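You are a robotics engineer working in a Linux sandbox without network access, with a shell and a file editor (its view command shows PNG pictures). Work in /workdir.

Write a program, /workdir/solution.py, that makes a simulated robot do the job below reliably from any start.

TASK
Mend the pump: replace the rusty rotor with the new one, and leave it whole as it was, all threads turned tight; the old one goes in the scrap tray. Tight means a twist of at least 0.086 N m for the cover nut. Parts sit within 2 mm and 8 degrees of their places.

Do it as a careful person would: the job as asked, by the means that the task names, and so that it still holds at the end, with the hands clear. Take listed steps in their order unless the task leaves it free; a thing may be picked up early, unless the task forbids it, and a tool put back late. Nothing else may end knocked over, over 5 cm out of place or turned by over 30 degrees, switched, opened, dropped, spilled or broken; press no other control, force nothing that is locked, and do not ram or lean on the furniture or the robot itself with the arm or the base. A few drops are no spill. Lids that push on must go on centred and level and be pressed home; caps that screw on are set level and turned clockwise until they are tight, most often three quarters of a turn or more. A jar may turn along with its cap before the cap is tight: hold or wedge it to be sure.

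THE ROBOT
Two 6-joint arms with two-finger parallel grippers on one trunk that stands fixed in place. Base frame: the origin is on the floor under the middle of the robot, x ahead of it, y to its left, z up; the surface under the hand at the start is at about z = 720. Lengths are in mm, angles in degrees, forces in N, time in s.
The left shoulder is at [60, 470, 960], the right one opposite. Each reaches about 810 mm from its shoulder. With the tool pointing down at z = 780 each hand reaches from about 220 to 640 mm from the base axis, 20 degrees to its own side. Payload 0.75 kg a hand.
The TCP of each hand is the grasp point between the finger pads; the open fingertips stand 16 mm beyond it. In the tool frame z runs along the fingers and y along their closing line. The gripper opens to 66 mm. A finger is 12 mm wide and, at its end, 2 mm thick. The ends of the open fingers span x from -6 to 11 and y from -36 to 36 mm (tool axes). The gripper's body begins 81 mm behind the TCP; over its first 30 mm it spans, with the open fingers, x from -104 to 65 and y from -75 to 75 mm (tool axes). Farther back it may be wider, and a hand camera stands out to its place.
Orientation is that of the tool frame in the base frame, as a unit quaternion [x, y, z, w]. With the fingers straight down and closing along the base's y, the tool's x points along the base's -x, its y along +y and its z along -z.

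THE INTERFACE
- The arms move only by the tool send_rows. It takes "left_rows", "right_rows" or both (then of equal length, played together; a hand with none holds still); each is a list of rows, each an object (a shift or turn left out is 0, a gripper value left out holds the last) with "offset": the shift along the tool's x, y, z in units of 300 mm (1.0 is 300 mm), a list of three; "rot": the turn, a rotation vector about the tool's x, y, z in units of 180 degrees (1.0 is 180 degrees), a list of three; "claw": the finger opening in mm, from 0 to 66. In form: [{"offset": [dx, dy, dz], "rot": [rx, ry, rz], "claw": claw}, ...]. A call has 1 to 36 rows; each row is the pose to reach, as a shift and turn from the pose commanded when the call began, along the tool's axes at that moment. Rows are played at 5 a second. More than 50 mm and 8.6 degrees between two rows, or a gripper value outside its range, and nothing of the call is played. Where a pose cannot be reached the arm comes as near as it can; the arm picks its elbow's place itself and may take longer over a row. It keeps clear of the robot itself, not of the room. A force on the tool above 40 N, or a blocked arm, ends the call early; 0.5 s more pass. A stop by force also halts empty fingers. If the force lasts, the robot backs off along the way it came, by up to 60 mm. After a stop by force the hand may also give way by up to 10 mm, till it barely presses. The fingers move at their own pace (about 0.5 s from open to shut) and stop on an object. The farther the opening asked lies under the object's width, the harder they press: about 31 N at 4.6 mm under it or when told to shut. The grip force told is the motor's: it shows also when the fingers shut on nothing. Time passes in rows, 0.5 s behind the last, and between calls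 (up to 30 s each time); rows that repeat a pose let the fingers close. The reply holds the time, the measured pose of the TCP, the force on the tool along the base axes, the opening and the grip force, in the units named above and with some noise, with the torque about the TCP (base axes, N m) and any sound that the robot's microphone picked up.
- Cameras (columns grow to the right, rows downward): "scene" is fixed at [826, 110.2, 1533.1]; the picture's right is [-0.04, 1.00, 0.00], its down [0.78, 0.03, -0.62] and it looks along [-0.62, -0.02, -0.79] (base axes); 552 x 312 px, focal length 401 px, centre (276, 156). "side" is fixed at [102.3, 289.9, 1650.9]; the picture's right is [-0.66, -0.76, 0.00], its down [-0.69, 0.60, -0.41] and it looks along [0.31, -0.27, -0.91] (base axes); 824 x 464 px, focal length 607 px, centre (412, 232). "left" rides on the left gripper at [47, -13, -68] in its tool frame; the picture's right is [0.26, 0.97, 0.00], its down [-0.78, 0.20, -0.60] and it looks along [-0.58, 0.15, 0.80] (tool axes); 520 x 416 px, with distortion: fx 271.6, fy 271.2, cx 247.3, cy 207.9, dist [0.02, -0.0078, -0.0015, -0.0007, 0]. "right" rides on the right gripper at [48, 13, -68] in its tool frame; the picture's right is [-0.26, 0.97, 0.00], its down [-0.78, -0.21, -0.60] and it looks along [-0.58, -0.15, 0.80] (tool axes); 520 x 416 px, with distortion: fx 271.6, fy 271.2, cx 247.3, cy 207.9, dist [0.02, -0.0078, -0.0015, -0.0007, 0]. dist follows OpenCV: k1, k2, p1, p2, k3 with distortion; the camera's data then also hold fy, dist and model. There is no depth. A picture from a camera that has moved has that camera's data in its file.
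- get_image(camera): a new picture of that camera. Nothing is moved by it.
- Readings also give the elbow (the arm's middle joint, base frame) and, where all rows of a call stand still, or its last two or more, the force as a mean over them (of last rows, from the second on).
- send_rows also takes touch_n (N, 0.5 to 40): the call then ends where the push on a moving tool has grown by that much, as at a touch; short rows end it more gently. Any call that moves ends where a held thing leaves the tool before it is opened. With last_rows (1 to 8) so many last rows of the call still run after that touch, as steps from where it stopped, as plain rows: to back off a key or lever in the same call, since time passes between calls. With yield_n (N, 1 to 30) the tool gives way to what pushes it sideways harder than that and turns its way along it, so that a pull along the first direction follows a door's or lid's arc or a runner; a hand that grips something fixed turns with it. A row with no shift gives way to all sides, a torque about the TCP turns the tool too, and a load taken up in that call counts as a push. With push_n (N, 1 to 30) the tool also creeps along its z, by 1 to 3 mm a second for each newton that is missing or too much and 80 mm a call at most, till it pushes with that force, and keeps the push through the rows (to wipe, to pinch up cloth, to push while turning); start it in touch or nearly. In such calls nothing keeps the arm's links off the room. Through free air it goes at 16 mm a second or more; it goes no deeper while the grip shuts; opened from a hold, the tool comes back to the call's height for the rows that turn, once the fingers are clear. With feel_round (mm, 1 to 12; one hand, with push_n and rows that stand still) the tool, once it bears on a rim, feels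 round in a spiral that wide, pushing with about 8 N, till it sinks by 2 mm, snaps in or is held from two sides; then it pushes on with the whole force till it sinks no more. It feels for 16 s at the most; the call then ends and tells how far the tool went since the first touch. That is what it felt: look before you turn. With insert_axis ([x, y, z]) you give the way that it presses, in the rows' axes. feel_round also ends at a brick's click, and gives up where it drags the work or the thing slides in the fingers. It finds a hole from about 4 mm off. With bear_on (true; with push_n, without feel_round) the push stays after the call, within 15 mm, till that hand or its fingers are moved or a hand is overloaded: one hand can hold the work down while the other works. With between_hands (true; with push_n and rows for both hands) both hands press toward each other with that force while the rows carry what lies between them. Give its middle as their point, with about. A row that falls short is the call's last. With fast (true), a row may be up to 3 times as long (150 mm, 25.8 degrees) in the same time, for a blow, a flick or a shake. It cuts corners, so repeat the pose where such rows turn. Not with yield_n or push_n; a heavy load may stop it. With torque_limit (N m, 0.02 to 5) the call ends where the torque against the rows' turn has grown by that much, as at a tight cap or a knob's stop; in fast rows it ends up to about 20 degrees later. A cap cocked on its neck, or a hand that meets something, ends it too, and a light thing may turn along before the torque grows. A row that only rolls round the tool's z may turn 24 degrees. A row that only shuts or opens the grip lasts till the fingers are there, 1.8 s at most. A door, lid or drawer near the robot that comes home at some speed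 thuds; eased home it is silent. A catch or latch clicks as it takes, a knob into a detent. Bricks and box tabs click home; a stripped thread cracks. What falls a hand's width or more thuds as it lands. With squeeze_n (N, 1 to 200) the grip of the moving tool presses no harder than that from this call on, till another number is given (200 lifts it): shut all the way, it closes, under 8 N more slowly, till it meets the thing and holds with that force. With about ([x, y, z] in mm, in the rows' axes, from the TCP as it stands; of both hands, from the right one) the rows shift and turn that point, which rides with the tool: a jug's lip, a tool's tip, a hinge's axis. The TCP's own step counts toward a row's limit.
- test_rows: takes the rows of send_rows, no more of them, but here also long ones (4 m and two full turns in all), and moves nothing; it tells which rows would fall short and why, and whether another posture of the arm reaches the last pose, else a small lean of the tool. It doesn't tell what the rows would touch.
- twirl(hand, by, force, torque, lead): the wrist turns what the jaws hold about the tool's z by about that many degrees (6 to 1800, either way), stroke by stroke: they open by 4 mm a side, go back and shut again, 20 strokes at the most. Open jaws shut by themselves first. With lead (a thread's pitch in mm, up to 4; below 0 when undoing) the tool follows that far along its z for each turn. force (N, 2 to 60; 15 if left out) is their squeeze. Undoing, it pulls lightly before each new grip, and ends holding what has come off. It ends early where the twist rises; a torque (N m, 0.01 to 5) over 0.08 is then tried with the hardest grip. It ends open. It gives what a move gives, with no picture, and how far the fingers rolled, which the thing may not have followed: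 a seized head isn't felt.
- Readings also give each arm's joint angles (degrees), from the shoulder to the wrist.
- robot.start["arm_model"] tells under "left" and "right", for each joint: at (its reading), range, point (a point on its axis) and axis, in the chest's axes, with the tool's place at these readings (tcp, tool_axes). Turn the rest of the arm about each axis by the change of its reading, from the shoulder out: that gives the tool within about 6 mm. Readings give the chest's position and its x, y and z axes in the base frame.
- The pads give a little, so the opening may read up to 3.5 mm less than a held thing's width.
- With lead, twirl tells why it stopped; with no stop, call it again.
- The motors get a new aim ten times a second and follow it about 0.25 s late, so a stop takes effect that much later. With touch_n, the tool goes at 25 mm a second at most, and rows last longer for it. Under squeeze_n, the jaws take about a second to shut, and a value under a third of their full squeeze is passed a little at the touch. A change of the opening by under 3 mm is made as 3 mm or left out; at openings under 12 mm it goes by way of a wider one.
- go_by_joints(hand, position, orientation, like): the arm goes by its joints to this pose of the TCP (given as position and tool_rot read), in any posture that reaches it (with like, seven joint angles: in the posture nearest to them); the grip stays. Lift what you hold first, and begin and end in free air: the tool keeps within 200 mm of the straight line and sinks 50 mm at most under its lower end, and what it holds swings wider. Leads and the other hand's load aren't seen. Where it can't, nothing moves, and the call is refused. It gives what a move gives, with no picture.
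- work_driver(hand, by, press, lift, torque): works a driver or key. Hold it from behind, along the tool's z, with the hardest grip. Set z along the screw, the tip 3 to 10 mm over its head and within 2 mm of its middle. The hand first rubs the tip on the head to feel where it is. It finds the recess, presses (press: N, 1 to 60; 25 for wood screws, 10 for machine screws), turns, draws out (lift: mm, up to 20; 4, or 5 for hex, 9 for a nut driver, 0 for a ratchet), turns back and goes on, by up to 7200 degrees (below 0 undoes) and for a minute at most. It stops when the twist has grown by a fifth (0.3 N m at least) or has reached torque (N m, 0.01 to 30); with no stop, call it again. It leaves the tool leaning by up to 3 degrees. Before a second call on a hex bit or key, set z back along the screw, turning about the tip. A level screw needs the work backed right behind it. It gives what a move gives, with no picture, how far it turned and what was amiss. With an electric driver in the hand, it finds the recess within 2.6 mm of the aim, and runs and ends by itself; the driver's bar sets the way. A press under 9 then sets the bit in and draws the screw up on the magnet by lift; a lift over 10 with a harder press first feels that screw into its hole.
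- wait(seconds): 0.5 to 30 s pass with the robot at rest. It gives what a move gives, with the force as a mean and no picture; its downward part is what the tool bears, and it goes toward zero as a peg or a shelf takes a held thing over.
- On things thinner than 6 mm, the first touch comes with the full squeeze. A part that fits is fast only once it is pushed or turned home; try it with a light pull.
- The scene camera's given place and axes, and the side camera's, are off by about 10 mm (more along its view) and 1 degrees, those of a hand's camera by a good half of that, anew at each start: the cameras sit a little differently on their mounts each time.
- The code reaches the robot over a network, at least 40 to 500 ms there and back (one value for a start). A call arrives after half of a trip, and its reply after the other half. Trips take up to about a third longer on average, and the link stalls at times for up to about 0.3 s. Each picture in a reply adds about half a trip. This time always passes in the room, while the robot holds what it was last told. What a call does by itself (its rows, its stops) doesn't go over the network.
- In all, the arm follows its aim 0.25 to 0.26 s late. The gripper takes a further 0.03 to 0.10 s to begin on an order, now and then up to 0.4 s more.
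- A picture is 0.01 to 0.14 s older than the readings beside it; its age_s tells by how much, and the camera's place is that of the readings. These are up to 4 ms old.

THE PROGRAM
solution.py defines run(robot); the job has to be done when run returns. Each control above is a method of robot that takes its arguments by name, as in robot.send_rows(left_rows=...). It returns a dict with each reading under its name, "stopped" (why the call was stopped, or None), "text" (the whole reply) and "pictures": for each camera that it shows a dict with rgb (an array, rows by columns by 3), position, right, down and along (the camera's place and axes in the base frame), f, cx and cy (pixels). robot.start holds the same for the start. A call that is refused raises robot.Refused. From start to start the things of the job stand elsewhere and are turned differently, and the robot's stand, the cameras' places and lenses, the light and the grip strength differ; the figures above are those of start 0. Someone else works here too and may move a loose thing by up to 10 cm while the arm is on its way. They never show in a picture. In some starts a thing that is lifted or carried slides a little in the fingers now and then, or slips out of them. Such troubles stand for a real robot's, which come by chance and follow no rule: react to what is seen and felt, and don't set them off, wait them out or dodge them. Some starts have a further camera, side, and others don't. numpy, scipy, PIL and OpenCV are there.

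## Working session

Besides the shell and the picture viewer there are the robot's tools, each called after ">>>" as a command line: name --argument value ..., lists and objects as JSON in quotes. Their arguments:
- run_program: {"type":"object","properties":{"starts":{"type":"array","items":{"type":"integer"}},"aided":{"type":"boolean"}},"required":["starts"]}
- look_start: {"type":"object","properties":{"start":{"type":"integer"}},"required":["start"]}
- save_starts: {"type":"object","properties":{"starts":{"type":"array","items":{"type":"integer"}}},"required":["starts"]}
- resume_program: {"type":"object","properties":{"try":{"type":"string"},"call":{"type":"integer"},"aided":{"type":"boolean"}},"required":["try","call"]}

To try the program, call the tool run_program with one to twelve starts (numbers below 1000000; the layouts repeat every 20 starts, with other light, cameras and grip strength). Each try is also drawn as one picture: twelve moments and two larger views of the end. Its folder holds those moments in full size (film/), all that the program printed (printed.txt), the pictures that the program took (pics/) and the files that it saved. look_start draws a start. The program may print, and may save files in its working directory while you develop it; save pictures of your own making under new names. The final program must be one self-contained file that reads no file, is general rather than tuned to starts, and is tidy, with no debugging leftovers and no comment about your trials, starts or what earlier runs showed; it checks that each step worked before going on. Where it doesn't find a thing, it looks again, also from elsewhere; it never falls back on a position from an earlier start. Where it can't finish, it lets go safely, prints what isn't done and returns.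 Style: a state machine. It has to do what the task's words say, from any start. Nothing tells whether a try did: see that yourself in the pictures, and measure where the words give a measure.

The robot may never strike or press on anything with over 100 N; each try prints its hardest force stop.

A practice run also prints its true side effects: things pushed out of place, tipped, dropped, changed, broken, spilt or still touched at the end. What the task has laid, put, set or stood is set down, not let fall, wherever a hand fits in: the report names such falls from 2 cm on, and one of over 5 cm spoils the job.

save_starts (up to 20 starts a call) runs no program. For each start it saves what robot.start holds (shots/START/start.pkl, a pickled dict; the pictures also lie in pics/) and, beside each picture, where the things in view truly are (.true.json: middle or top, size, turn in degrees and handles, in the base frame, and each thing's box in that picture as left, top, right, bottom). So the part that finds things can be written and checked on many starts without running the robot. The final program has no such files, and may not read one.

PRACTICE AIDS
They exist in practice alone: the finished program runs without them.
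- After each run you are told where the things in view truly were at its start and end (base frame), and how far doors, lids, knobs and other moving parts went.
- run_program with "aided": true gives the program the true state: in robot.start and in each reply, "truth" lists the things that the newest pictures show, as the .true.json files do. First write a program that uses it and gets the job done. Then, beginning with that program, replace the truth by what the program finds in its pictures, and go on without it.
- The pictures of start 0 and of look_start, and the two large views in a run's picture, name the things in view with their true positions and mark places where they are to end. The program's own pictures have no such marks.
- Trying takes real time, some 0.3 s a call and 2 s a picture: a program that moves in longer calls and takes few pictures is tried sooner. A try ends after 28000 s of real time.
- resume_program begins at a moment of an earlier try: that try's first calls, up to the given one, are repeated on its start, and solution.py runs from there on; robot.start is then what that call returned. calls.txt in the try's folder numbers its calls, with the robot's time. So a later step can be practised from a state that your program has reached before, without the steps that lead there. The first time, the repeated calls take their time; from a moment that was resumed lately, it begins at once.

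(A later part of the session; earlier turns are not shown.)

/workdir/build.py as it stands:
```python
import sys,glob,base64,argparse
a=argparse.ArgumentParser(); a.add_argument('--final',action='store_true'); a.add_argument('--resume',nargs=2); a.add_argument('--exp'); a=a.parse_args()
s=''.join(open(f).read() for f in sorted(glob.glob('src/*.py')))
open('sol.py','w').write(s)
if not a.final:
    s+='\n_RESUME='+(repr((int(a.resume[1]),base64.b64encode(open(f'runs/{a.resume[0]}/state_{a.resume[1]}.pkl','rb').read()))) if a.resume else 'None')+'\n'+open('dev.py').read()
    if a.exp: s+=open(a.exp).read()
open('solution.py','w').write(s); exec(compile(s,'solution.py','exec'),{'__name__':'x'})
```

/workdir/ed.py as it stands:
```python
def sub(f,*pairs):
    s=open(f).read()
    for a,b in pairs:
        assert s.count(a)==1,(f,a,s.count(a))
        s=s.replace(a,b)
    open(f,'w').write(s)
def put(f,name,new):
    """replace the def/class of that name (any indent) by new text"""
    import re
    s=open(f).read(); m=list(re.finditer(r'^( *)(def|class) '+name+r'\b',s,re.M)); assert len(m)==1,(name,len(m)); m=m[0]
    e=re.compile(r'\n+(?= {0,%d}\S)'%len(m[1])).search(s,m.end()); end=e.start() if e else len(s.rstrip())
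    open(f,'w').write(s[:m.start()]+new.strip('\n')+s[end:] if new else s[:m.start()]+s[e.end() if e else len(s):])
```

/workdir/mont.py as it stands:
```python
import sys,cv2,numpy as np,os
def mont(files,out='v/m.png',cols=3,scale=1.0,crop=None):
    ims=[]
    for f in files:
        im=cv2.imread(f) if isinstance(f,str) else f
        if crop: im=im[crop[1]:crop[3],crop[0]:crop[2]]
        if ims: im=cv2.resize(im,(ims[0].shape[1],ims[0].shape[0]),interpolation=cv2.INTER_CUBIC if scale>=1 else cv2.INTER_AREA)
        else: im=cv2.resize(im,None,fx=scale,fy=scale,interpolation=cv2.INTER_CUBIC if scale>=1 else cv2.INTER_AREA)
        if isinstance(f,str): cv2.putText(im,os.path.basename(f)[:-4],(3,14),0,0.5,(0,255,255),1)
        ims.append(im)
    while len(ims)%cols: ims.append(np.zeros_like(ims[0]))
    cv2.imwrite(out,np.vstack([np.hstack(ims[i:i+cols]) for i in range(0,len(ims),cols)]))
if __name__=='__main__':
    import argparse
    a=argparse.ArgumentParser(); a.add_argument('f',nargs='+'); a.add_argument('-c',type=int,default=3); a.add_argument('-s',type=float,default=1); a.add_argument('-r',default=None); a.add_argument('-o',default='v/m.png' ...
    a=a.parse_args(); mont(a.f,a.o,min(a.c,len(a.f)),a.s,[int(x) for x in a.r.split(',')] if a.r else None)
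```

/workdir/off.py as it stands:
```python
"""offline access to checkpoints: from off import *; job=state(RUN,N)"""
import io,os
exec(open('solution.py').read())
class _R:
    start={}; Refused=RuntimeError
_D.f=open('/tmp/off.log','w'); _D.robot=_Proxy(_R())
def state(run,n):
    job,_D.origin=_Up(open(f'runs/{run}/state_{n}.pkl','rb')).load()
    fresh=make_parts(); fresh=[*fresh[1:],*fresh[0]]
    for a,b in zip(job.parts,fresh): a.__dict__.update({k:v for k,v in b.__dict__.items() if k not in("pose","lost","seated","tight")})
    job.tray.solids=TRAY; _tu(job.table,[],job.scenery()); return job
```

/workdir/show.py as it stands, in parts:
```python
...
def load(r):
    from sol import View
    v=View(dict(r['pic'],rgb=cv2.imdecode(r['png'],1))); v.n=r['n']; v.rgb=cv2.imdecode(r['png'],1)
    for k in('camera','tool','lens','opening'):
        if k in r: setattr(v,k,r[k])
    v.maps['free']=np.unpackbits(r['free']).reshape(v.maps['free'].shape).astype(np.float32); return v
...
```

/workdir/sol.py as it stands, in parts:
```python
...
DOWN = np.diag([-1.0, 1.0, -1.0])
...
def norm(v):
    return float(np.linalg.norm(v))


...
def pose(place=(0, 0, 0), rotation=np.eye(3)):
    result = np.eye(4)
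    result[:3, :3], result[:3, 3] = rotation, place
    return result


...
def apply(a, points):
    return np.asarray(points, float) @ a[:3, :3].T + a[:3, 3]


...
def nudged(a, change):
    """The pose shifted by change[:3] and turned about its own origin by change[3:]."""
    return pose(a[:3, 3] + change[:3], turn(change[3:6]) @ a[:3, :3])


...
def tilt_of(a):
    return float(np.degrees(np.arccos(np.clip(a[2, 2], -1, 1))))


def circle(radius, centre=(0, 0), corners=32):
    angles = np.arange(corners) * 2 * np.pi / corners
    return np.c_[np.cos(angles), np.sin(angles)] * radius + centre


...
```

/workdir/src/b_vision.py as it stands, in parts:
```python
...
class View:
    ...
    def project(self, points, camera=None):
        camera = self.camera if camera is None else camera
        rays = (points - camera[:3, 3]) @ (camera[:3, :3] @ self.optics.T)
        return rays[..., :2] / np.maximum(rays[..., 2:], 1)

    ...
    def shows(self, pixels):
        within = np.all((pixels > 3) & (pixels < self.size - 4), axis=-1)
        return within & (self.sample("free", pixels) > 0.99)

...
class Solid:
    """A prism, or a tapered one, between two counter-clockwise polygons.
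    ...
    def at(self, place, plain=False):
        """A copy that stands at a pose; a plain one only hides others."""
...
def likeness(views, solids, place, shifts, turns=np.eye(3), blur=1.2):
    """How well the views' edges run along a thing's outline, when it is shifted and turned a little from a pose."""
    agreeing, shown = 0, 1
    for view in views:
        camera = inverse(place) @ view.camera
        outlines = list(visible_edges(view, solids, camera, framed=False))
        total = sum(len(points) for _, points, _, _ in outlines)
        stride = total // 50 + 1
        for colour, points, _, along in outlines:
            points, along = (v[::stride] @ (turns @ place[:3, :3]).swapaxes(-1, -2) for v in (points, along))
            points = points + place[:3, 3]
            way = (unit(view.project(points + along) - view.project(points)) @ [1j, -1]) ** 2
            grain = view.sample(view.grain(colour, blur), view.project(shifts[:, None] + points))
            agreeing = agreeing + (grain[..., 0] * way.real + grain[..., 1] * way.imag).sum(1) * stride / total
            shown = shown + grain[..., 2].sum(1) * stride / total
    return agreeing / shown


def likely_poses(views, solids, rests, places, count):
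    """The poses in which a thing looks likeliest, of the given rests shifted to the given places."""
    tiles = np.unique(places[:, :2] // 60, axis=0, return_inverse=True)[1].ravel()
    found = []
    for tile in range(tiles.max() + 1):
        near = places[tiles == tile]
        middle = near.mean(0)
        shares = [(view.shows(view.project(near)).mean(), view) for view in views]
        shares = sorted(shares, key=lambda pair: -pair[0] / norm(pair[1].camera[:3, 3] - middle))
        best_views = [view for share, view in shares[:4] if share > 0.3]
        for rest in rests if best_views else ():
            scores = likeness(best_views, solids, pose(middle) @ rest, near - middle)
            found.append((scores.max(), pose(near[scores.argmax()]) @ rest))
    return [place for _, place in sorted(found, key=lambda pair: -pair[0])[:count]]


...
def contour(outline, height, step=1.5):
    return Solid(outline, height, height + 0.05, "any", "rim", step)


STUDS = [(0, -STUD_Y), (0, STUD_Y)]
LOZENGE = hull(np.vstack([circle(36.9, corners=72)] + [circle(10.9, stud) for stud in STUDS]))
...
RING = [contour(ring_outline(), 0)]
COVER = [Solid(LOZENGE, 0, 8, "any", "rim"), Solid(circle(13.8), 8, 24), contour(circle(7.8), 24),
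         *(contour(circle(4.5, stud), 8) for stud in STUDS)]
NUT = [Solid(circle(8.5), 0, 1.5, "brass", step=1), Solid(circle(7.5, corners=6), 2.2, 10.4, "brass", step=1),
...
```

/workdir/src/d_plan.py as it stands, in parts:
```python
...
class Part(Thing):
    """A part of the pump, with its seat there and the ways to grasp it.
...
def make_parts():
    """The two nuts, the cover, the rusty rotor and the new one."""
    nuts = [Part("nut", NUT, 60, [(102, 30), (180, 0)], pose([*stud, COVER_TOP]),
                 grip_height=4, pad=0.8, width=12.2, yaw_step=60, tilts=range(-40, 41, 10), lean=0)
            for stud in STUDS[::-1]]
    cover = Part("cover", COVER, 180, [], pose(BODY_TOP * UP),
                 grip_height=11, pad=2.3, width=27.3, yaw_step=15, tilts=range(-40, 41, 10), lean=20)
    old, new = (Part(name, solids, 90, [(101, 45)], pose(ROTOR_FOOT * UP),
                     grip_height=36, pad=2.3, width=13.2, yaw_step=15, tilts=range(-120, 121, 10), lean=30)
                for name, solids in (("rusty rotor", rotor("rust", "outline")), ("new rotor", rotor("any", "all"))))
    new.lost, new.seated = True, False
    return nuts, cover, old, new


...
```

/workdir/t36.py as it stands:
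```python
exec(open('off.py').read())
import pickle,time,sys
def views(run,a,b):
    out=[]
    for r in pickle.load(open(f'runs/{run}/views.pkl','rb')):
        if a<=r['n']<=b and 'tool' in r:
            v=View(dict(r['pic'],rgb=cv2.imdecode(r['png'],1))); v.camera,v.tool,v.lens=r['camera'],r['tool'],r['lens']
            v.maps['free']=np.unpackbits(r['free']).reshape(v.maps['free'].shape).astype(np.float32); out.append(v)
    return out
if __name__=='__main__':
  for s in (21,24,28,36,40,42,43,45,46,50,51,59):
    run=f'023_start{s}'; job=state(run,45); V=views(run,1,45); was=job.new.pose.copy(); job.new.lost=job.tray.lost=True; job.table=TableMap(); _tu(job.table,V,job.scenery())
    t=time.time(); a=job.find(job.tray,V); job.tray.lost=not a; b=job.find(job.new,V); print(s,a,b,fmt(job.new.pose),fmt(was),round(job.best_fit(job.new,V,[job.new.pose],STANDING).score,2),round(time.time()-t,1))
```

>>> run_program --starts '[60,61,62,63,64,66,67,69,72,73,77,78]' --aided true

```text
start 60: the program ran to its end; ended at 730 s after 440 calls; force stops 0; side effects: op worn was dropped, not set down; picture: runs/024_start60/film.png
truly, at the start (base frame, mm): rotor middle [467.0, -18.0, 751.0], turned -99.0 degrees; pump cover middle [370.0, 70.0, 786.0], turned -90.0 degrees; cover nut middle [370.0, 118.0, 788.0], turned -90.0 degrees; cover nut middle [370.0, 22.0, 788.0], turned -90.0 degrees; rusty rotor middle [370.0, 70.0, 781.0], turned -90.0 degrees; scrap top [410.0, 240.0, 724.0], turned -90.0 degrees; kitchen roll middle [620.0, 270.0, 835.0], turned 90.0 degrees; rotor rest middle [440.0, -100.0, 731.0], turned -90.0 degrees; scrap tray middle [410.0, 240.0, 735.0], turned -90.0 degrees; leaflet middle [634.0, -12.0, 853.0], turned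 -90.0 degrees; folded blue shorts middle [329.0, -412.0, 744.0], turned -89.0 degrees; folded blue shorts middle [333.0, -408.0, 728.0], turned -91.0 degrees; oil can middle [820.0, 270.0, 813.0], turned 160.0 degrees
truly, at the end (base frame, mm): outer rotor ring middle [370.0, 73.0, 767.0], turned -88.0 degrees; rotor middle [370.0, 70.0, 781.0], turned -88.0 degrees; pump cover middle [244.0, 75.0, 732.0], turned -111.0 degrees; cover nut middle [300.0, 191.0, 725.0], turned -8.0 degrees; cover nut middle [252.0, 19.0, 725.0], turned 81.0 degrees; rusty rotor middle [356.0, 279.0, 747.0], turned 24.0 degrees; scrap top [408.0, 241.0, 724.0], turned -90.0 degrees; rotor rest middle [440.0, -100.0, 731.0], turned -90.0 degrees; scrap tray middle [408.0, 241.0, 735.0], turned -90.0 degrees; leaflet middle [634.0, -12.0, 853.0], turned -90.0 degrees; kitchen roll middle [620.0, 270.0, 835.0], turned 90.0 degrees
142 the nut slipped out of the fingers
241 the nut slipped out of the fingers
284 the cover slipped out of the fingers
333 the rusty rotor slipped out of the fingers
371 the new rotor slipped out of the fingers

start 61: the program ran to its end; ended at 598 s after 341 calls; force stops 0; side effects: none; picture: runs/024_start61/film.png
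truly, at the start (base frame, mm): rotor middle [383.0, -211.0, 751.0], turned 112.0 degrees; pump cover middle [320.0, 20.0, 786.0], turned -90.0 degrees; cover nut middle [320.0, 68.0, 788.0], turned -90.0 degrees; cover nut middle [320.0, -28.0, 788.0], turned -90.0 degrees; rusty rotor middle [320.0, 20.0, 781.0], turned -90.0 degrees; scrap top [360.0, 190.0, 724.0], turned -90.0 degrees; rotor rest middle [426.0, -181.0, 731.0], turned -129.0 degrees; scrap tray middle [360.0, 190.0, 735.0], turned -90.0 degrees; leaflet middle [584.0, -62.0, 853.0], turned -90.0 degrees; kitchen roll middle [570.0, 220.0, 835.0], turned 90.0 degrees; folded blue shorts middle [279.0, -462.0, 744.0], turned -89.0 degrees; folded blue shorts middle [283.0, -458.0, 728.0], turned -91.0 degrees
truly, at the end (base frame, mm): outer rotor ring middle [320.0, 23.0, 767.0], turned -90.0 degrees; rotor middle [383.0, -211.0, 751.0], turned 112.0 degrees; pump cover middle [243.0, -98.0, 732.0], turned -24.0 degrees; cover nut middle [406.0, 85.0, 725.0], turned 60.0 degrees; cover nut middle [408.0, -8.0, 725.0], turned 86.0 degrees; rusty rotor middle [318.0, 18.0, 789.0], turned -110.0 degrees; scrap top [360.0, 190.0, 724.0], turned -90.0 degrees; scrap tray middle [360.0, 190.0, 735.0], turned -90.0 degrees; leaflet middle [584.0, -62.0, 853.0], turned -90.0 degrees; folded blue shorts middle [279.0, -462.0, 744.0], turned -89.0 degrees; kitchen roll middle [570.0, 220.0, 835.0], turned 90.0 degrees; folded blue shorts middle [283.0, -458.0, 728.0], turned -91.0 degrees; rotor rest middle [426.0, -181.0, 731.0], turned -129.0 degrees; oil can middle [770.0, 220.0, 813.0], turned 160.0 degrees
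132 the nut slipped out of the fingers
243 the nut slipped out of the fingers
284 the cover slipped out of the fingers
323 the rusty rotor slipped out of the fingers

start 62: the program ran to its end; ended at 478 s after 294 calls; force stops 0; side effects: none; picture: runs/024_start62/film.png
truly, at the start (base frame, mm): rotor middle [328.0, -213.0, 751.0], turned 35.0 degrees; pump cover middle [370.0, 20.0, 786.0], turned -90.0 degrees; cover nut middle [370.0, 68.0, 788.0], turned -90.0 degrees; cover nut middle [370.0, -28.0, 788.0], turned -90.0 degrees; rusty rotor middle [370.0, 20.0, 781.0], turned -90.0 degrees; scrap top [410.0, 190.0, 724.0], turned -90.0 degrees; scrap tray middle [410.0, 190.0, 735.0], turned -90.0 degrees; kitchen roll middle [620.0, 220.0, 835.0], turned 90.0 degrees; rotor rest middle [318.0, -172.0, 731.0], turned -115.0 degrees; leaflet middle [634.0, -62.0, 853.0], turned -90.0 degrees
truly, at the end (base frame, mm): outer rotor ring middle [370.0, 23.0, 767.0], turned -90.0 degrees; rotor middle [328.0, -213.0, 751.0], turned 35.0 degrees; pump cover middle [377.0, 5.0, 812.0], turned -163.0 degrees; cover nut middle [308.0, 135.0, 725.0], turned -3.0 degrees; cover nut middle [305.0, -75.0, 725.0], turned 38.0 degrees; rusty rotor middle [370.0, 20.0, 781.0], turned -90.0 degrees; scrap top [410.0, 190.0, 724.0], turned -90.0 degrees; scrap tray middle [410.0, 190.0, 735.0], turned -90.0 degrees; rotor rest middle [318.0, -172.0, 731.0], turned -115.0 degrees; leaflet middle [634.0, -62.0, 853.0], turned -90.0 degrees; kitchen roll middle [620.0, 220.0, 835.0], turned 90.0 degrees
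131 the nut slipped out of the fingers
238 the nut slipped out of the fingers
276 the cover slipped out of the fingers

start 63: the program ran to its end; ended at 694 s after 351 calls; force stops 0; side effects: none; picture: runs/024_start63/film.png
truly, at the start (base frame, mm): rotor middle [425.0, -210.0, 751.0], turned 125.0 degrees; pump cover middle [420.0, 20.0, 786.0], turned -90.0 degrees; cover nut middle [420.0, 68.0, 788.0], turned -90.0 degrees; cover nut middle [420.0, -28.0, 788.0], turned -90.0 degrees; rusty rotor middle [420.0, 20.0, 781.0], turned -90.0 degrees; scrap top [460.0, 190.0, 724.0], turned -90.0 degrees; rotor rest middle [490.0, -150.0, 731.0], turned -90.0 degrees; scrap tray middle [460.0, 190.0, 735.0], turned -90.0 degrees; kitchen roll middle [670.0, 220.0, 835.0], turned 90.0 degrees; folded blue shorts middle [379.0, -462.0, 744.0], turned -89.0 degrees; leaflet middle [684.0, -62.0, 853.0], turned -90.0 degrees; folded blue shorts middle [383.0, -458.0, 728.0], turned -91.0 degrees
truly, at the end (base frame, mm): outer rotor ring middle [420.0, 23.0, 767.0], turned -89.0 degrees; rotor middle [425.0, -210.0, 751.0], turned 125.0 degrees; pump cover middle [304.0, -16.0, 732.0], turned 117.0 degrees; cover nut middle [336.0, 121.0, 725.0], turned 75.0 degrees; cover nut middle [362.0, -102.0, 725.0], turned 103.0 degrees; rusty rotor middle [422.0, 8.0, 780.0], turned 1.0 degrees; scrap top [460.0, 190.0, 724.0], turned -90.0 degrees; scrap tray middle [460.0, 190.0, 735.0], turned -90.0 degrees; rotor rest middle [490.0, -150.0, 731.0], turned -90.0 degrees; folded blue shorts middle [379.0, -462.0, 744.0], turned -89.0 degrees; leaflet middle [684.0, -62.0, 853.0], turned -90.0 degrees; folded blue shorts middle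 [383.0, -458.0, 728.0], turned -91.0 degrees; kitchen roll middle [670.0, 220.0, 835.0], turned 90.0 degrees
137 the nut slipped out of the fingers
244 the nut slipped out of the fingers
286 the cover slipped out of the fingers
333 the rusty rotor slipped out of the fingers

start 64: the program ran to its end; ended at 559 s after 308 calls; force stops 0; side effects: none; picture: runs/024_start64/film.png
truly, at the start (base frame, mm): rotor middle [414.0, -134.0, 751.0], turned 167.0 degrees; pump cover middle [320.0, 20.0, 786.0], turned -90.0 degrees; cover nut middle [320.0, 68.0, 788.0], turned -90.0 degrees; cover nut middle [320.0, -28.0, 788.0], turned -90.0 degrees; rusty rotor middle [320.0, 20.0, 781.0], turned -90.0 degrees; scrap top [320.0, 168.0, 724.0], turned 177.0 degrees; rotor rest middle [393.0, -193.0, 731.0], turned -74.0 degrees; scrap tray middle [320.0, 168.0, 735.0], turned 177.0 degrees; leaflet middle [584.0, -62.0, 853.0], turned -90.0 degrees; kitchen roll middle [570.0, 220.0, 835.0], turned 90.0 degrees; folded blue shorts middle [279.0, -462.0, 744.0], turned -89.0 degrees; folded blue shorts middle [283.0, -458.0, 728.0], turned -91.0 degrees
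truly, at the end (base frame, mm): 
139 the nut slipped out of the fingers
248 the nut slipped out of the fingers
289 the cover slipped out of the fingers

start 66: the program ran to its end; ended at 732 s after 359 calls; force stops 0; side effects: op worn was dropped, not set down; picture: runs/024_start66/film.png
truly, at the start (base frame, mm): rotor middle [361.0, -128.0, 751.0], turned -91.0 degrees; pump cover middle [420.0, 20.0, 786.0], turned -90.0 degrees; cover nut middle [420.0, 68.0, 788.0], turned -90.0 degrees; cover nut middle [420.0, -28.0, 788.0], turned -90.0 degrees; rusty rotor middle [420.0, 20.0, 781.0], turned -90.0 degrees; scrap top [460.0, 190.0, 724.0], turned -90.0 degrees; rotor rest middle [405.0, -152.0, 731.0], turned -78.0 degrees; scrap tray middle [460.0, 190.0, 735.0], turned -90.0 degrees
truly, at the end (base frame, mm): outer rotor ring middle [420.0, 23.0, 767.0], turned -91.0 degrees; rotor middle [361.0, -128.0, 751.0], turned -91.0 degrees; pump cover middle [333.0, 22.0, 732.0], turned -89.0 degrees; cover nut middle [366.0, 98.0, 725.0], turned 105.0 degrees; cover nut middle [426.0, -126.0, 727.0], turned 178.0 degrees; rusty rotor middle [451.0, 115.0, 733.0], turned 111.0 degrees; scrap top [461.0, 197.0, 724.0], turned -90.0 degrees; folded blue shorts middle [379.0, -462.0, 744.0], turned -89.0 degrees; folded blue shorts middle [383.0, -458.0, 728.0], turned -91.0 degrees; scrap tray middle [461.0, 197.0, 735.0], turned -90.0 degrees; rotor rest middle [405.0, -152.0, 731.0], turned -78.0 degrees
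137 the nut slipped out of the fingers
237 the nut slipped out of the fingers
279 the cover slipped out of the fingers
318 the rusty rotor slipped out of the fingers
337 no hand can move the rusty rotor from where it is
347 no hand can move the rusty rotor from where it is
Stopped, as no hand can move the rusty rotor from where it is. Not done: scrap old rotor, fit new rotor, put cover on, put nut on

start 67: the program ran to its end; ended at 593 s after 341 calls; force stops 0; side effects: none; picture: runs/024_start67/film.png
truly, at the start (base frame, mm): rotor middle [453.0, 103.0, 751.0], turned -145.0 degrees; pump cover middle [370.0, 120.0, 786.0], turned -90.0 degrees; cover nut middle [370.0, 168.0, 788.0], turned -90.0 degrees; cover nut middle [370.0, 72.0, 788.0], turned -90.0 degrees; rusty rotor middle [370.0, 120.0, 781.0], turned -90.0 degrees; scrap top [410.0, 290.0, 724.0], turned -90.0 degrees; kitchen roll middle [620.0, 320.0, 835.0], turned 90.0 degrees; scrap tray middle [410.0, 290.0, 735.0], turned -90.0 degrees; rotor rest middle [467.0, 61.0, 731.0], turned -91.0 degrees; folded blue shorts middle [329.0, -362.0, 744.0], turned -89.0 degrees; leaflet middle [647.0, 37.0, 853.0], turned -91.0 degrees; folded blue shorts middle [333.0, -358.0, 728.0], turned -91.0 degrees
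truly, at the end (base frame, mm): outer rotor ring middle [370.0, 123.0, 767.0], turned -91.0 degrees; rotor middle [453.0, 103.0, 751.0], turned -145.0 degrees; pump cover middle [306.0, -13.0, 732.0], turned 45.0 degrees; cover nut middle [356.0, 184.0, 735.0], turned 17.0 degrees; cover nut middle [544.0, 176.0, 725.0], turned -137.0 degrees; rusty rotor middle [364.0, 108.0, 781.0], turned -63.0 degrees; scrap top [410.0, 290.0, 724.0], turned -90.0 degrees; rotor rest middle [467.0, 61.0, 731.0], turned -91.0 degrees; scrap tray middle [410.0, 290.0, 735.0], turned -90.0 degrees; folded blue shorts middle [329.0, -362.0, 744.0], turned -89.0 degrees; leaflet middle [647.0, 37.0, 853.0], turned -91.0 degrees; folded blue shorts middle [333.0, -358.0, 728.0], turned -91.0 degrees; kitchen roll middle [620.0, 320.0, 835.0], turned 90.0 degrees
139 the nut slipped out of the fingers
241 the nut slipped out of the fingers
281 the cover slipped out of the fingers
323 the rusty rotor slipped out of the fingers

start 69: the program ran to its end; ended at 707 s after 440 calls; force stops 0; side effects: none; picture: runs/024_start69/film.png
truly, at the start (base frame, mm): rotor middle [448.0, -33.0, 751.0], turned 47.0 degrees; pump cover middle [320.0, 20.0, 786.0], turned -90.0 degrees; cover nut middle [320.0, 68.0, 788.0], turned -90.0 degrees; cover nut middle [320.0, -28.0, 788.0], turned -90.0 degrees; rusty rotor middle [320.0, 20.0, 781.0], turned -90.0 degrees; scrap top [360.0, 190.0, 724.0], turned -90.0 degrees; kitchen roll middle [570.0, 220.0, 835.0], turned 90.0 degrees; scrap tray middle [360.0, 190.0, 735.0], turned -90.0 degrees; rotor rest middle [390.0, -150.0, 731.0], turned -90.0 degrees; leaflet middle [584.0, -62.0, 853.0], turned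 -90.0 degrees; oil can middle [770.0, 220.0, 813.0], turned 160.0 degrees
truly, at the end (base frame, mm): outer rotor ring middle [320.0, 23.0, 767.0], turned -89.0 degrees; rotor middle [406.0, -2.0, 733.0], turned -145.0 degrees; pump cover middle [311.0, -95.0, 732.0], turned -142.0 degrees; cover nut middle [407.0, 62.0, 725.0], turned 45.0 degrees; cover nut middle [398.0, -67.0, 725.0], turned -15.0 degrees; rusty rotor middle [359.0, 194.0, 737.0], turned 79.0 degrees; scrap top [360.0, 190.0, 724.0], turned -90.0 degrees; folded blue shorts middle [279.0, -462.0, 744.0], turned -89.0 degrees; folded blue shorts middle [283.0, -458.0, 728.0], turned -91.0 degrees; scrap tray middle [360.0, 190.0, 735.0], turned -90.0 degrees; kitchen roll middle [570.0, 220.0, 835.0], turned 90.0 degrees; rotor rest middle [390.0, -150.0, 731.0], turned -90.0 degrees
138 the nut slipped out of the fingers
238 the nut slipped out of the fingers
278 the cover slipped out of the fingers
317 the rusty rotor slipped out of the fingers
400 the new rotor slipped out of the fingers
418 no hand can move the new rotor from where it is
428 no hand can move the new rotor from where it is
Stopped, as no hand can move the new rotor from where it is. Not done: fit new rotor, put cover on, put nut on

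start 72: the program ran to its end; ended at 795 s after 441 calls; force stops 0; side effects: none; picture: runs/024_start72/film.png
truly, at the start (base frame, mm): rotor middle [546.0, -91.0, 751.0], turned 145.0 degrees; pump cover middle [420.0, -30.0, 786.0], turned -90.0 degrees; cover nut middle [420.0, 18.0, 788.0], turned -90.0 degrees; cover nut middle [420.0, -78.0, 788.0], turned -90.0 degrees; rusty rotor middle [420.0, -30.0, 781.0], turned -90.0 degrees; scrap top [460.0, 140.0, 724.0], turned -90.0 degrees; rotor rest middle [490.0, -200.0, 731.0], turned -90.0 degrees; scrap tray middle [460.0, 140.0, 735.0], turned -90.0 degrees; leaflet middle [684.0, -112.0, 853.0], turned -90.0 degrees; folded blue shorts middle [379.0, -512.0, 744.0], turned -89.0 degrees; folded blue shorts middle [383.0, -508.0, 728.0], turned -91.0 degrees; kitchen roll middle [670.0, 170.0, 835.0], turned 90.0 degrees
truly, at the end (base frame, mm): outer rotor ring middle [420.0, -27.0, 767.0], turned -90.0 degrees; rotor middle [546.0, -91.0, 751.0], turned 145.0 degrees; pump cover middle [368.0, -27.0, 758.0], turned -85.0 degrees; cover nut middle [336.0, 82.0, 725.0], turned -60.0 degrees; cover nut middle [363.0, -153.0, 725.0], turned -120.0 degrees; rusty rotor middle [463.0, 142.0, 737.0], turned 79.0 degrees; scrap top [460.0, 146.0, 724.0], turned -93.0 degrees; folded blue shorts middle [379.0, -512.0, 744.0], turned -89.0 degrees; folded blue shorts middle [383.0, -508.0, 728.0], turned -91.0 degrees; rotor rest middle [490.0, -200.0, 731.0], turned -90.0 degrees; scrap tray middle [460.0, 146.0, 735.0], turned -93.0 degrees
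137 the nut slipped out of the fingers
238 the nut slipped out of the fingers
279 the cover slipped out of the fingers
316 the rusty rotor slipped out of the fingers
353 the scrap tray is no longer where it was
372 the scrap tray is no longer where it was
391 the scrap tray is no longer where it was
411 the scrap tray is no longer where it was
Stopped, as the scrap tray is no longer where it was. Not done: fit new rotor, put cover on, put nut on

start 73: the program ran to its end; ended at 684 s after 425 calls; force stops 0; side effects: op rotor is still touched; picture: runs/024_start73/film.png
truly, at the start (base frame, mm): rotor middle [299.0, -55.0, 751.0], turned -77.0 degrees; pump cover middle [370.0, 20.0, 786.0], turned -90.0 degrees; cover nut middle [370.0, 68.0, 788.0], turned -90.0 degrees; cover nut middle [370.0, -28.0, 788.0], turned -90.0 degrees; rusty rotor middle [370.0, 20.0, 781.0], turned -90.0 degrees; scrap top [410.0, 190.0, 724.0], turned -90.0 degrees; scrap tray middle [410.0, 190.0, 735.0], turned -90.0 degrees; rotor rest middle [440.0, -150.0, 731.0], turned -90.0 degrees; kitchen roll middle [620.0, 220.0, 835.0], turned 90.0 degrees; leaflet middle [634.0, -62.0, 853.0], turned -90.0 degrees; folded blue shorts middle [329.0, -462.0, 744.0], turned -89.0 degrees; folded blue shorts middle [334.0, -458.0, 728.0], turned -91.0 degrees
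truly, at the end (base frame, mm): outer rotor ring middle [370.0, 23.0, 767.0], turned -91.0 degrees; rotor middle [56.0, -84.0, 153.0], turned -40.0 degrees; pump cover middle [310.0, -72.0, 740.0], turned -173.0 degrees; cover nut middle [308.0, 135.0, 725.0], turned -3.0 degrees; cover nut middle [378.0, -105.0, 725.0], turned 29.0 degrees; rusty rotor middle [415.0, 194.0, 737.0], turned -79.0 degrees; scrap top [412.0, 199.0, 724.0], turned -86.0 degrees; scrap tray middle [412.0, 199.0, 735.0], turned -86.0 degrees; rotor rest middle [440.0, -150.0, 731.0], turned -90.0 degrees; kitchen roll middle [620.0, 220.0, 835.0], turned 90.0 degrees
142 the nut slipped out of the fingers
243 the nut slipped out of the fingers
283 the cover slipped out of the fingers
329 the rusty rotor slipped out of the fingers
407 the new rotor slipped out of the fingers
    return umr_maximum(a, axis, None, out, keepdims, initial, where)
ValueError: zero-size array to reduction operation maximum which has no identity

start 77: the program ran to its end; ended at 691 s after 443 calls; force stops 0; side effects: none; picture: runs/024_start77/film.png
truly, at the start (base frame, mm): rotor middle [334.0, -123.0, 751.0], turned -34.0 degrees; pump cover middle [370.0, 20.0, 786.0], turned -90.0 degrees; cover nut middle [370.0, 68.0, 788.0], turned -90.0 degrees; cover nut middle [370.0, -28.0, 788.0], turned -90.0 degrees; rusty rotor middle [370.0, 20.0, 781.0], turned -90.0 degrees; scrap top [410.0, 190.0, 724.0], turned -90.0 degrees; scrap tray middle [410.0, 190.0, 735.0], turned -90.0 degrees; kitchen roll middle [620.0, 220.0, 835.0], turned 90.0 degrees; rotor rest middle [440.0, -150.0, 731.0], turned -90.0 degrees; leaflet middle [634.0, -62.0, 853.0], turned -90.0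 degrees
truly, at the end (base frame, mm): outer rotor ring middle [370.0, 23.0, 767.0], turned -91.0 degrees; rotor middle [299.0, -186.0, 733.0], turned -8.0 degrees; pump cover middle [234.0, 62.0, 732.0], turned -28.0 degrees; cover nut middle [479.0, -41.0, 728.0], turned -37.0 degrees; cover nut middle [278.0, -75.0, 725.0], turned -61.0 degrees; rusty rotor middle [412.0, 193.0, 755.0], turned -46.0 degrees; scrap top [410.0, 190.0, 724.0], turned -90.0 degrees; folded blue shorts middle [329.0, -462.0, 744.0], turned -89.0 degrees; folded blue shorts middle [334.0, -458.0, 728.0], turned -91.0 degrees; scrap tray middle [410.0, 190.0, 735.0], turned -90.0 degrees; rotor rest middle [440.0, -150.0, 731.0], turned -90.0 degrees; kitchen roll middle [620.0, 220.0, 835.0], turned 90.0 degrees
139 the nut slipped out of the fingers
244 the nut slipped out of the fingers
284 the cover slipped out of the fingers
322 the rusty rotor slipped out of the fingers
403 the new rotor slipped out of the fingers
421 the new rotor is nowhere to be seen
431 the new rotor is nowhere to be seen
Stopped, as the new rotor is nowhere to be seen. Not done: fit new rotor, put cover on, put nut on

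start 78: the program ran to its end; ended at 495 s after 301 calls; force stops 0; side effects: none; picture: runs/024_start78/film.png
truly, at the start (base frame, mm): rotor middle [363.0, -145.0, 751.0], turned 38.0 degrees; pump cover middle [370.0, -30.0, 786.0], turned -90.0 degrees; cover nut middle [370.0, 18.0, 788.0], turned -90.0 degrees; cover nut middle [370.0, -78.0, 788.0], turned -90.0 degrees; rusty rotor middle [370.0, -30.0, 781.0], turned -90.0 degrees; scrap top [410.0, 140.0, 724.0], turned -90.0 degrees; scrap tray middle [410.0, 140.0, 735.0], turned -90.0 degrees; kitchen roll middle [620.0, 170.0, 835.0], turned 90.0 degrees; rotor rest middle [440.0, -200.0, 731.0], turned -90.0 degrees; leaflet middle [634.0, -112.0, 853.0], turned -90.0 degrees; folded blue shorts middle [329.0, -512.0, 744.0], turned -89.0 degrees; folded blue shorts middle [333.0, -508.0, 728.0], turned -91.0 degrees; oil can middle [820.0, 170.0, 813.0], turned 160.0 degrees
truly, at the end (base frame, mm): 
137 the nut slipped out of the fingers
241 the nut slipped out of the fingers
283 the cover slipped out of the fingers
```

```bash
cd /workdir
cat > t37.py <<'E'
exec(open('t36.py').read().split("if __name__")[0])
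import glob
from mont import mont
def drops():
    out=[]
    for f in sorted(glob.glob('runs/024*/drops.pkl')):
        for d in pickle.load(open(f,'rb')): d['run']=f.split('/')[1]; d['c']=np.array(d['truth']['centre'])-d['origin'] if d['truth'] else None; out.append(d)
    return out
if __name__=='__main__':
  for i,d in enumerate(drops()):
    t=d['truth']
    print(i,d['run'][-2:],d['name'],'from',d['last'][:3,3].round(),'true',d['c'],t and t['tilt'],'found',d['found'] and (d['pose'][:3,3].round(),round(tilt_of(d['pose']))))
E
python t37.py | sed -E 's/  +/ /g; s/array//; s/\. / /g; s/\.\]/]/g'
```

```text
0 60 nut from [-69 121 87] true [-70 121 5] 0 found (([-70., 121., -0]), 0)
1 60 nut from [-77 -38 86] true [-77 -38 5] 0 found (([-77., -38., -0]), 0)
2 60 cover from [-13 -20 102] true [-126 5 12] 180 found (([-126., 5., 15]), 1)
3 60 nut from [-77 -38 -0] true [-118 -51 5] 0 found (([-119., -51., 0]), 0)
4 60 rusty rotor from [ 30 117 86] true [-14 209 27] 57 found False
5 60 new rotor from [ 88 -81 63] true [ 88 -81 31] 0 found (([ 88., -81., -0]), 0)
6 61 nut from [87 65 86] true [86 65 5] 0 found (([86., 65., -0]), 0)
7 61 nut from [ 89 -29 86] true [ 88 -28 5] 0 found (([ 88., -28., -0]), 0)
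8 61 cover from [-17 -92 103] true [ -77 -118 12] 180 found False
9 61 rusty rotor from [ 3 13 81] true [-2 -2 69] 32 found False
10 62 nut from [-62 114 87] true [-62 115 5] 0 found (([-61., 115., -0]), 0)
11 62 nut from [-66 -92 87] true [-65 -95 5] 0 found (([-65., -95., -0]), 0)
12 62 cover from [ 3 -9 106] true [ 7 -15 92] 61 found False
13 63 nut from [-83 110 74] true [-84 101 5] 0 found (([-84., 101., -0]), 0)
14 63 nut from [ -58 -124 44] true [ -58 -122 5] 0 found (([ -58., -122., -0]), 0)
15 63 cover from [-13 2 100] true [-116 -36 12] 180 found (([-116., -36., 16]), 1)
16 63 rusty rotor from [-1 16 83] true [ 2 -12 60] 82 found False
17 64 nut from [96 57 44] true [89 32 5] 0 found (([89., 32., -0]), 0)
18 64 nut from [ 77 -97 32] true [ 84 -94 5] 0 found (([ 84., -94., -0]), 0)
19 64 cover from [ -9 -45 103] true [ 0 1 113] 1 found False
20 66 nut from [-46 81 86] true [-54 78 5] 0 found (([-54., 78., -0]), 0)
21 66 nut from [ 45 -115 86] true [ 6 -146 7] 101 found (([ 7., -151., 9]), 102)
22 66 cover from [-88 3 103] true [-87 2 12] 0 found (([-87., 2., -0]), 0)
23 66 rusty rotor from [16 71 82] true [31 95 13] 101 found (([ 62., 100., 18]), 101)
24 67 nut from [-14 64 87] true [-14 64 15] 0 found (([-14., 65., 9]), 0)
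25 67 nut from [51 18 92] true [174 56 5] 180 found (([174., 56., 11]), 180)
26 67 cover from [-18 -68 100] true [ -64 -133 12] 180 found (([ -64., -133., 16]), 2)
27 67 rusty rotor from [ 5 11 84] true [ -6 -12 61] 71 found False
28 69 nut from [86 67 54] true [87 67 5] 0 found (([87., 66., -0]), 0)
29 69 nut from [ 78 -86 12] true [ 78 -87 5] 0 found (([ 78., -87., -0]), 0)
30 69 cover from [ -24 -102 104] true [ -9 -115 12] 0 found (([ -9., -115., -0]), 0)
31 69 rusty rotor from [14 61 82] true [125 61 13] 101 found (([95., 57., 18]), 101)
32 69 nut from [87 66 -0] true [87 42 5] 0 found (([87., 42., -0]), 0)
33 69 new rotor from [ 49 -22 68] true [ 86 -22 13] 101 found (([106., -45., 18]), 101)
34 72 nut from [-83 111 87] true [-84 112 5] 0 found (([-84., 112., -0]), 0)
35 72 nut from [ -58 -123 53] true [ -57 -123 5] 0 found (([ -57., -123., -0]), 0)
36 72 cover from [-21 1 101] true [-52 5 38] 70 found False
37 72 rusty rotor from [18 84 86] true [-29 93 13] 101 found (([ 1., 100., 18]), 101)
38 73 nut from [-60 115 86] true [-62 115 5] 0 found (([-61., 115., 6]), 175)
39 73 nut from [ 6 -124 33] true [ 8 -125 5] 0 found (([ 8., -126., -0]), 0)
40 73 cover from [ -38 -100 106] true [-59 -93 20] 13 found (([-58., -91., 8]), 13)
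41 73 new rotor from [-71 -75 -0] true [-104 -30 13] 101 found (([-85., -54., 18]), 101)
42 73 rusty rotor from [17 57 82] true [100 69 13] 101 found (([77., 88., 18]), 101)
43 77 nut from [12 50 87] true [109 -61 8] 93 found (([106., -66., 8]), 92)
44 77 nut from [-91 -94 54] true [-92 -95 5] 0 found (([-93., -95., -0]), 0)
45 77 cover from [-39 41 103] true [-136 42 12] 180 found (([-135., 42., 13]), 5)
46 77 rusty rotor from [ 9 34 81] true [ 8 34 85] 0 found (([ 7., 34., 54]), 0)
47 77 new rotor from [-15 -66 85] true [ -71 -206 13] 101 found False
48 78 nut from [-23 58 86] true [ 6 93 8] 93 found (([11., 90., 8]), 94)
49 78 nut from [-23 -50 87] true [ -2 -90 7] 101 found False
50 78 cover from [-24 -56 101] true [ 0 -1 110] 1 found False
```

```bash
cd /workdir
python - <<'E'
from ed import *
f='src/b_vision.py'
sub(f,('''COVER = [Solid(LOZENGE, 0, 8, "any", "rim"), Solid(circle(13.8), 8, 24), contour(circle(7.8), 24),
         *(contour(circle(4.5, stud), 8) for stud in STUDS)]''','''STUD_HOLES = [circle(4.5, stud) for stud in STUDS]
COVER = [Solid(LOZENGE, 0, 8, "any", "rim"), Solid(circle(13.8), 8, 24), contour(circle(7.8), 24),
         *(contour(hole, 8) for hole in STUD_HOLES),
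         *(contour(outline, 0, 2).at(pose(rotation=DOWN)) for outline in (LOZENGE, circle(7.8), *STUD_HOLES))]'''),
('def likely_poses(views, solids, rests, places, count):','def likely_poses(views, solids, rests, places, count, blur=1.2):'),
('pose(middle) @ rest, near - middle)','pose(middle) @ rest, near - middle, blur=blur)'),
('''        shares = [(view.shows(view.project(near)).mean(), view) for view in views]
        shares = sorted(shares, key=lambda pair: -pair[0] / norm(pair[1].camera[:3, 3] - middle))
        best_views = [view for share, view in shares[:4] if share > 0.3]
        for rest in rests if best_views else ():
            scores = likeness(best_views,''','''        showing = best_views(views, near)
        for rest in rests if showing else ():
            scores = likeness(showing,'''),
('''def likely_poses(''','''def best_views(views, places):
    """The four views that show some places most fully and closely."""
    shares = [(view.shows(view.project(places)).mean(), view) for view in views]
    shares.sort(key=lambda pair: -pair[0] / norm(pair[1].camera[:3, 3] - places.mean(0)))
    return [view for share, view in shares[:4] if share > 0.3]


def shaken_home(views, solids, place):
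    """Improve a rough pose by ever smaller random shifts and turns; gives its likeness and the pose."""
    chance, corners = np.random.default_rng(0), np.vstack([solid.corners for solid in solids])
    views = best_views(views, apply(place, corners)) or views[:1]
    for blur in (2.5, 2.5, 1.8, 1.8, 1.2, 1.2):
        changes = chance.normal(size=(400, 6)) * np.linspace(0, blur - 0.5, 400)[:, None] * [2, 2, 2, 7, 7, 7]
        turns = Rotation.from_rotvec(changes[:, 3:], degrees=True).as_matrix()
        shifts = changes[:, :3] + (np.eye(3) - turns) @ place[:3, :3] @ corners.mean(0)
        scores = likeness(views, solids, place, shifts, turns, blur)
        place = nudged(place, np.c_[shifts, changes[:, 3:]][scores.argmax()])
    return scores.max(), place


def likely_poses('''),
('    agreeing, shown = 0, 1\n','    agreeing, shown = np.zeros(len(shifts)), 1\n'),
('for tile in range(tiles.max() + 1):','for tile in np.unique(tiles):'))
sub('src/d_plan.py',('Part("cover", COVER, 180, [],','Part("cover", COVER, 180, [(180, 0)],'),('[(102, 30), (180, 0)]','[(102, 30), (93, 0), (180, 0)]'))
E
python build.py; cat > t38.py <<'E'
exec(open('t37.py').read().split("if __name__=='__main__':\n  for i,d")[0])
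from t23 import over
E
grep -n "def over" -A12 t23.py | head -20
cat > t38.py <<'E'
exec(open('t37.py').read().split("if __name__=='__main__':\n  for i,d")[0])
D=drops(); ims=[]
for i in map(int,sys.argv[1:]):
    d=D[i]; R={r['n']:r for r in pickle.load(open(f"runs/{d['run']}/views.pkl",'rb'))}
    for n in (d['close'][1],d['close'][3]):
        v=views(d['run'],n,n)[0]; u=v.project(d['c']); im=cv2.imdecode(R[n]['png'],1)[:,:,::-1]
        im=cv2.getRectSubPix(np.ascontiguousarray(im),(190,190),tuple(map(float,np.clip(u,95,[425,321])))); cv2.putText(im,str(i),(3,14),0,.5,(0,255,255),1); ims.append(im)
mont(ims,cols=8)
E
python t38.py 2 4 8 9 12 16 19 23 24 27 33 36 47 49 50 38
```

```text
3:def over(v,solids,P,k=3,pad=12):
4-    cam=inverse(P)@v.camera; uv=np.vstack([v.project(p,cam) for _,p,_,_ in visible_edges(v,solids,cam)])
5-    c=(uv.min(0)+uv.max(0))/2; h=(uv.max(0)-uv.min(0)).max()/2+pad; k=190/h
6-    M=np.array([[k,0,190-k*c[0]],[0,k,190-k*c[1]]]); im=cv2.warpAffine(v.rgb[:,:,::-1],M,(380,380),flags=2)
7-    for u in uv: cv2.circle(im,tuple(np.round((M@[*u,1])*16).astype(int)),13,(0,255,0),-1,cv2.LINE_AA,4)
8-    cv2.putText(im,str(v.n),(3,14),0,0.5,(0,255,255),1); return im
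9-if __name__=='__main__':
10-  ims=[];OLD=rotor('red','outline')
11-  for run,n,sol,P in [('007',36,NUT,pose([0,48.1,62],turn_z(90))),('007',47,NUT,pose([0,48.1,62],turn_z(90))),('010',178,NUT,pose([0,48.1,69.5],turn_z(149))),('010',198,NUT,pose([0,48.1,67.8],turn_z(11))),('010',277,NUT,pose([0,48.1,62.2],turn_z(-149))),('012',189,NUT,pose([-58,129,0],turn_z(60))),
12-    ('012',313,COVER,pose([0,0,54])),('013',332,COVER,pose([115,31,0])),('013',338,COVER,pose([115,31,0])),('013',366,OLD,pose([0,0,30])),('013',374,OLD,pose([-1,1,76])),('013',394,RING,pose([0,3.2,54]))]:
13-    v=load(recs(run+'_start1')[n]); f=fit_pose([v],sol,P,[1.5,1,1.5,1,4,4],axes=v.tool[:3,:3]); print(run,n,f.hits,round(f.score,2),difference(f.pose,P),np.sqrt(np.diag(f.covariance))); ims.append(over(v,sol,f.pose))
14-  mont(ims,cols=4)
```

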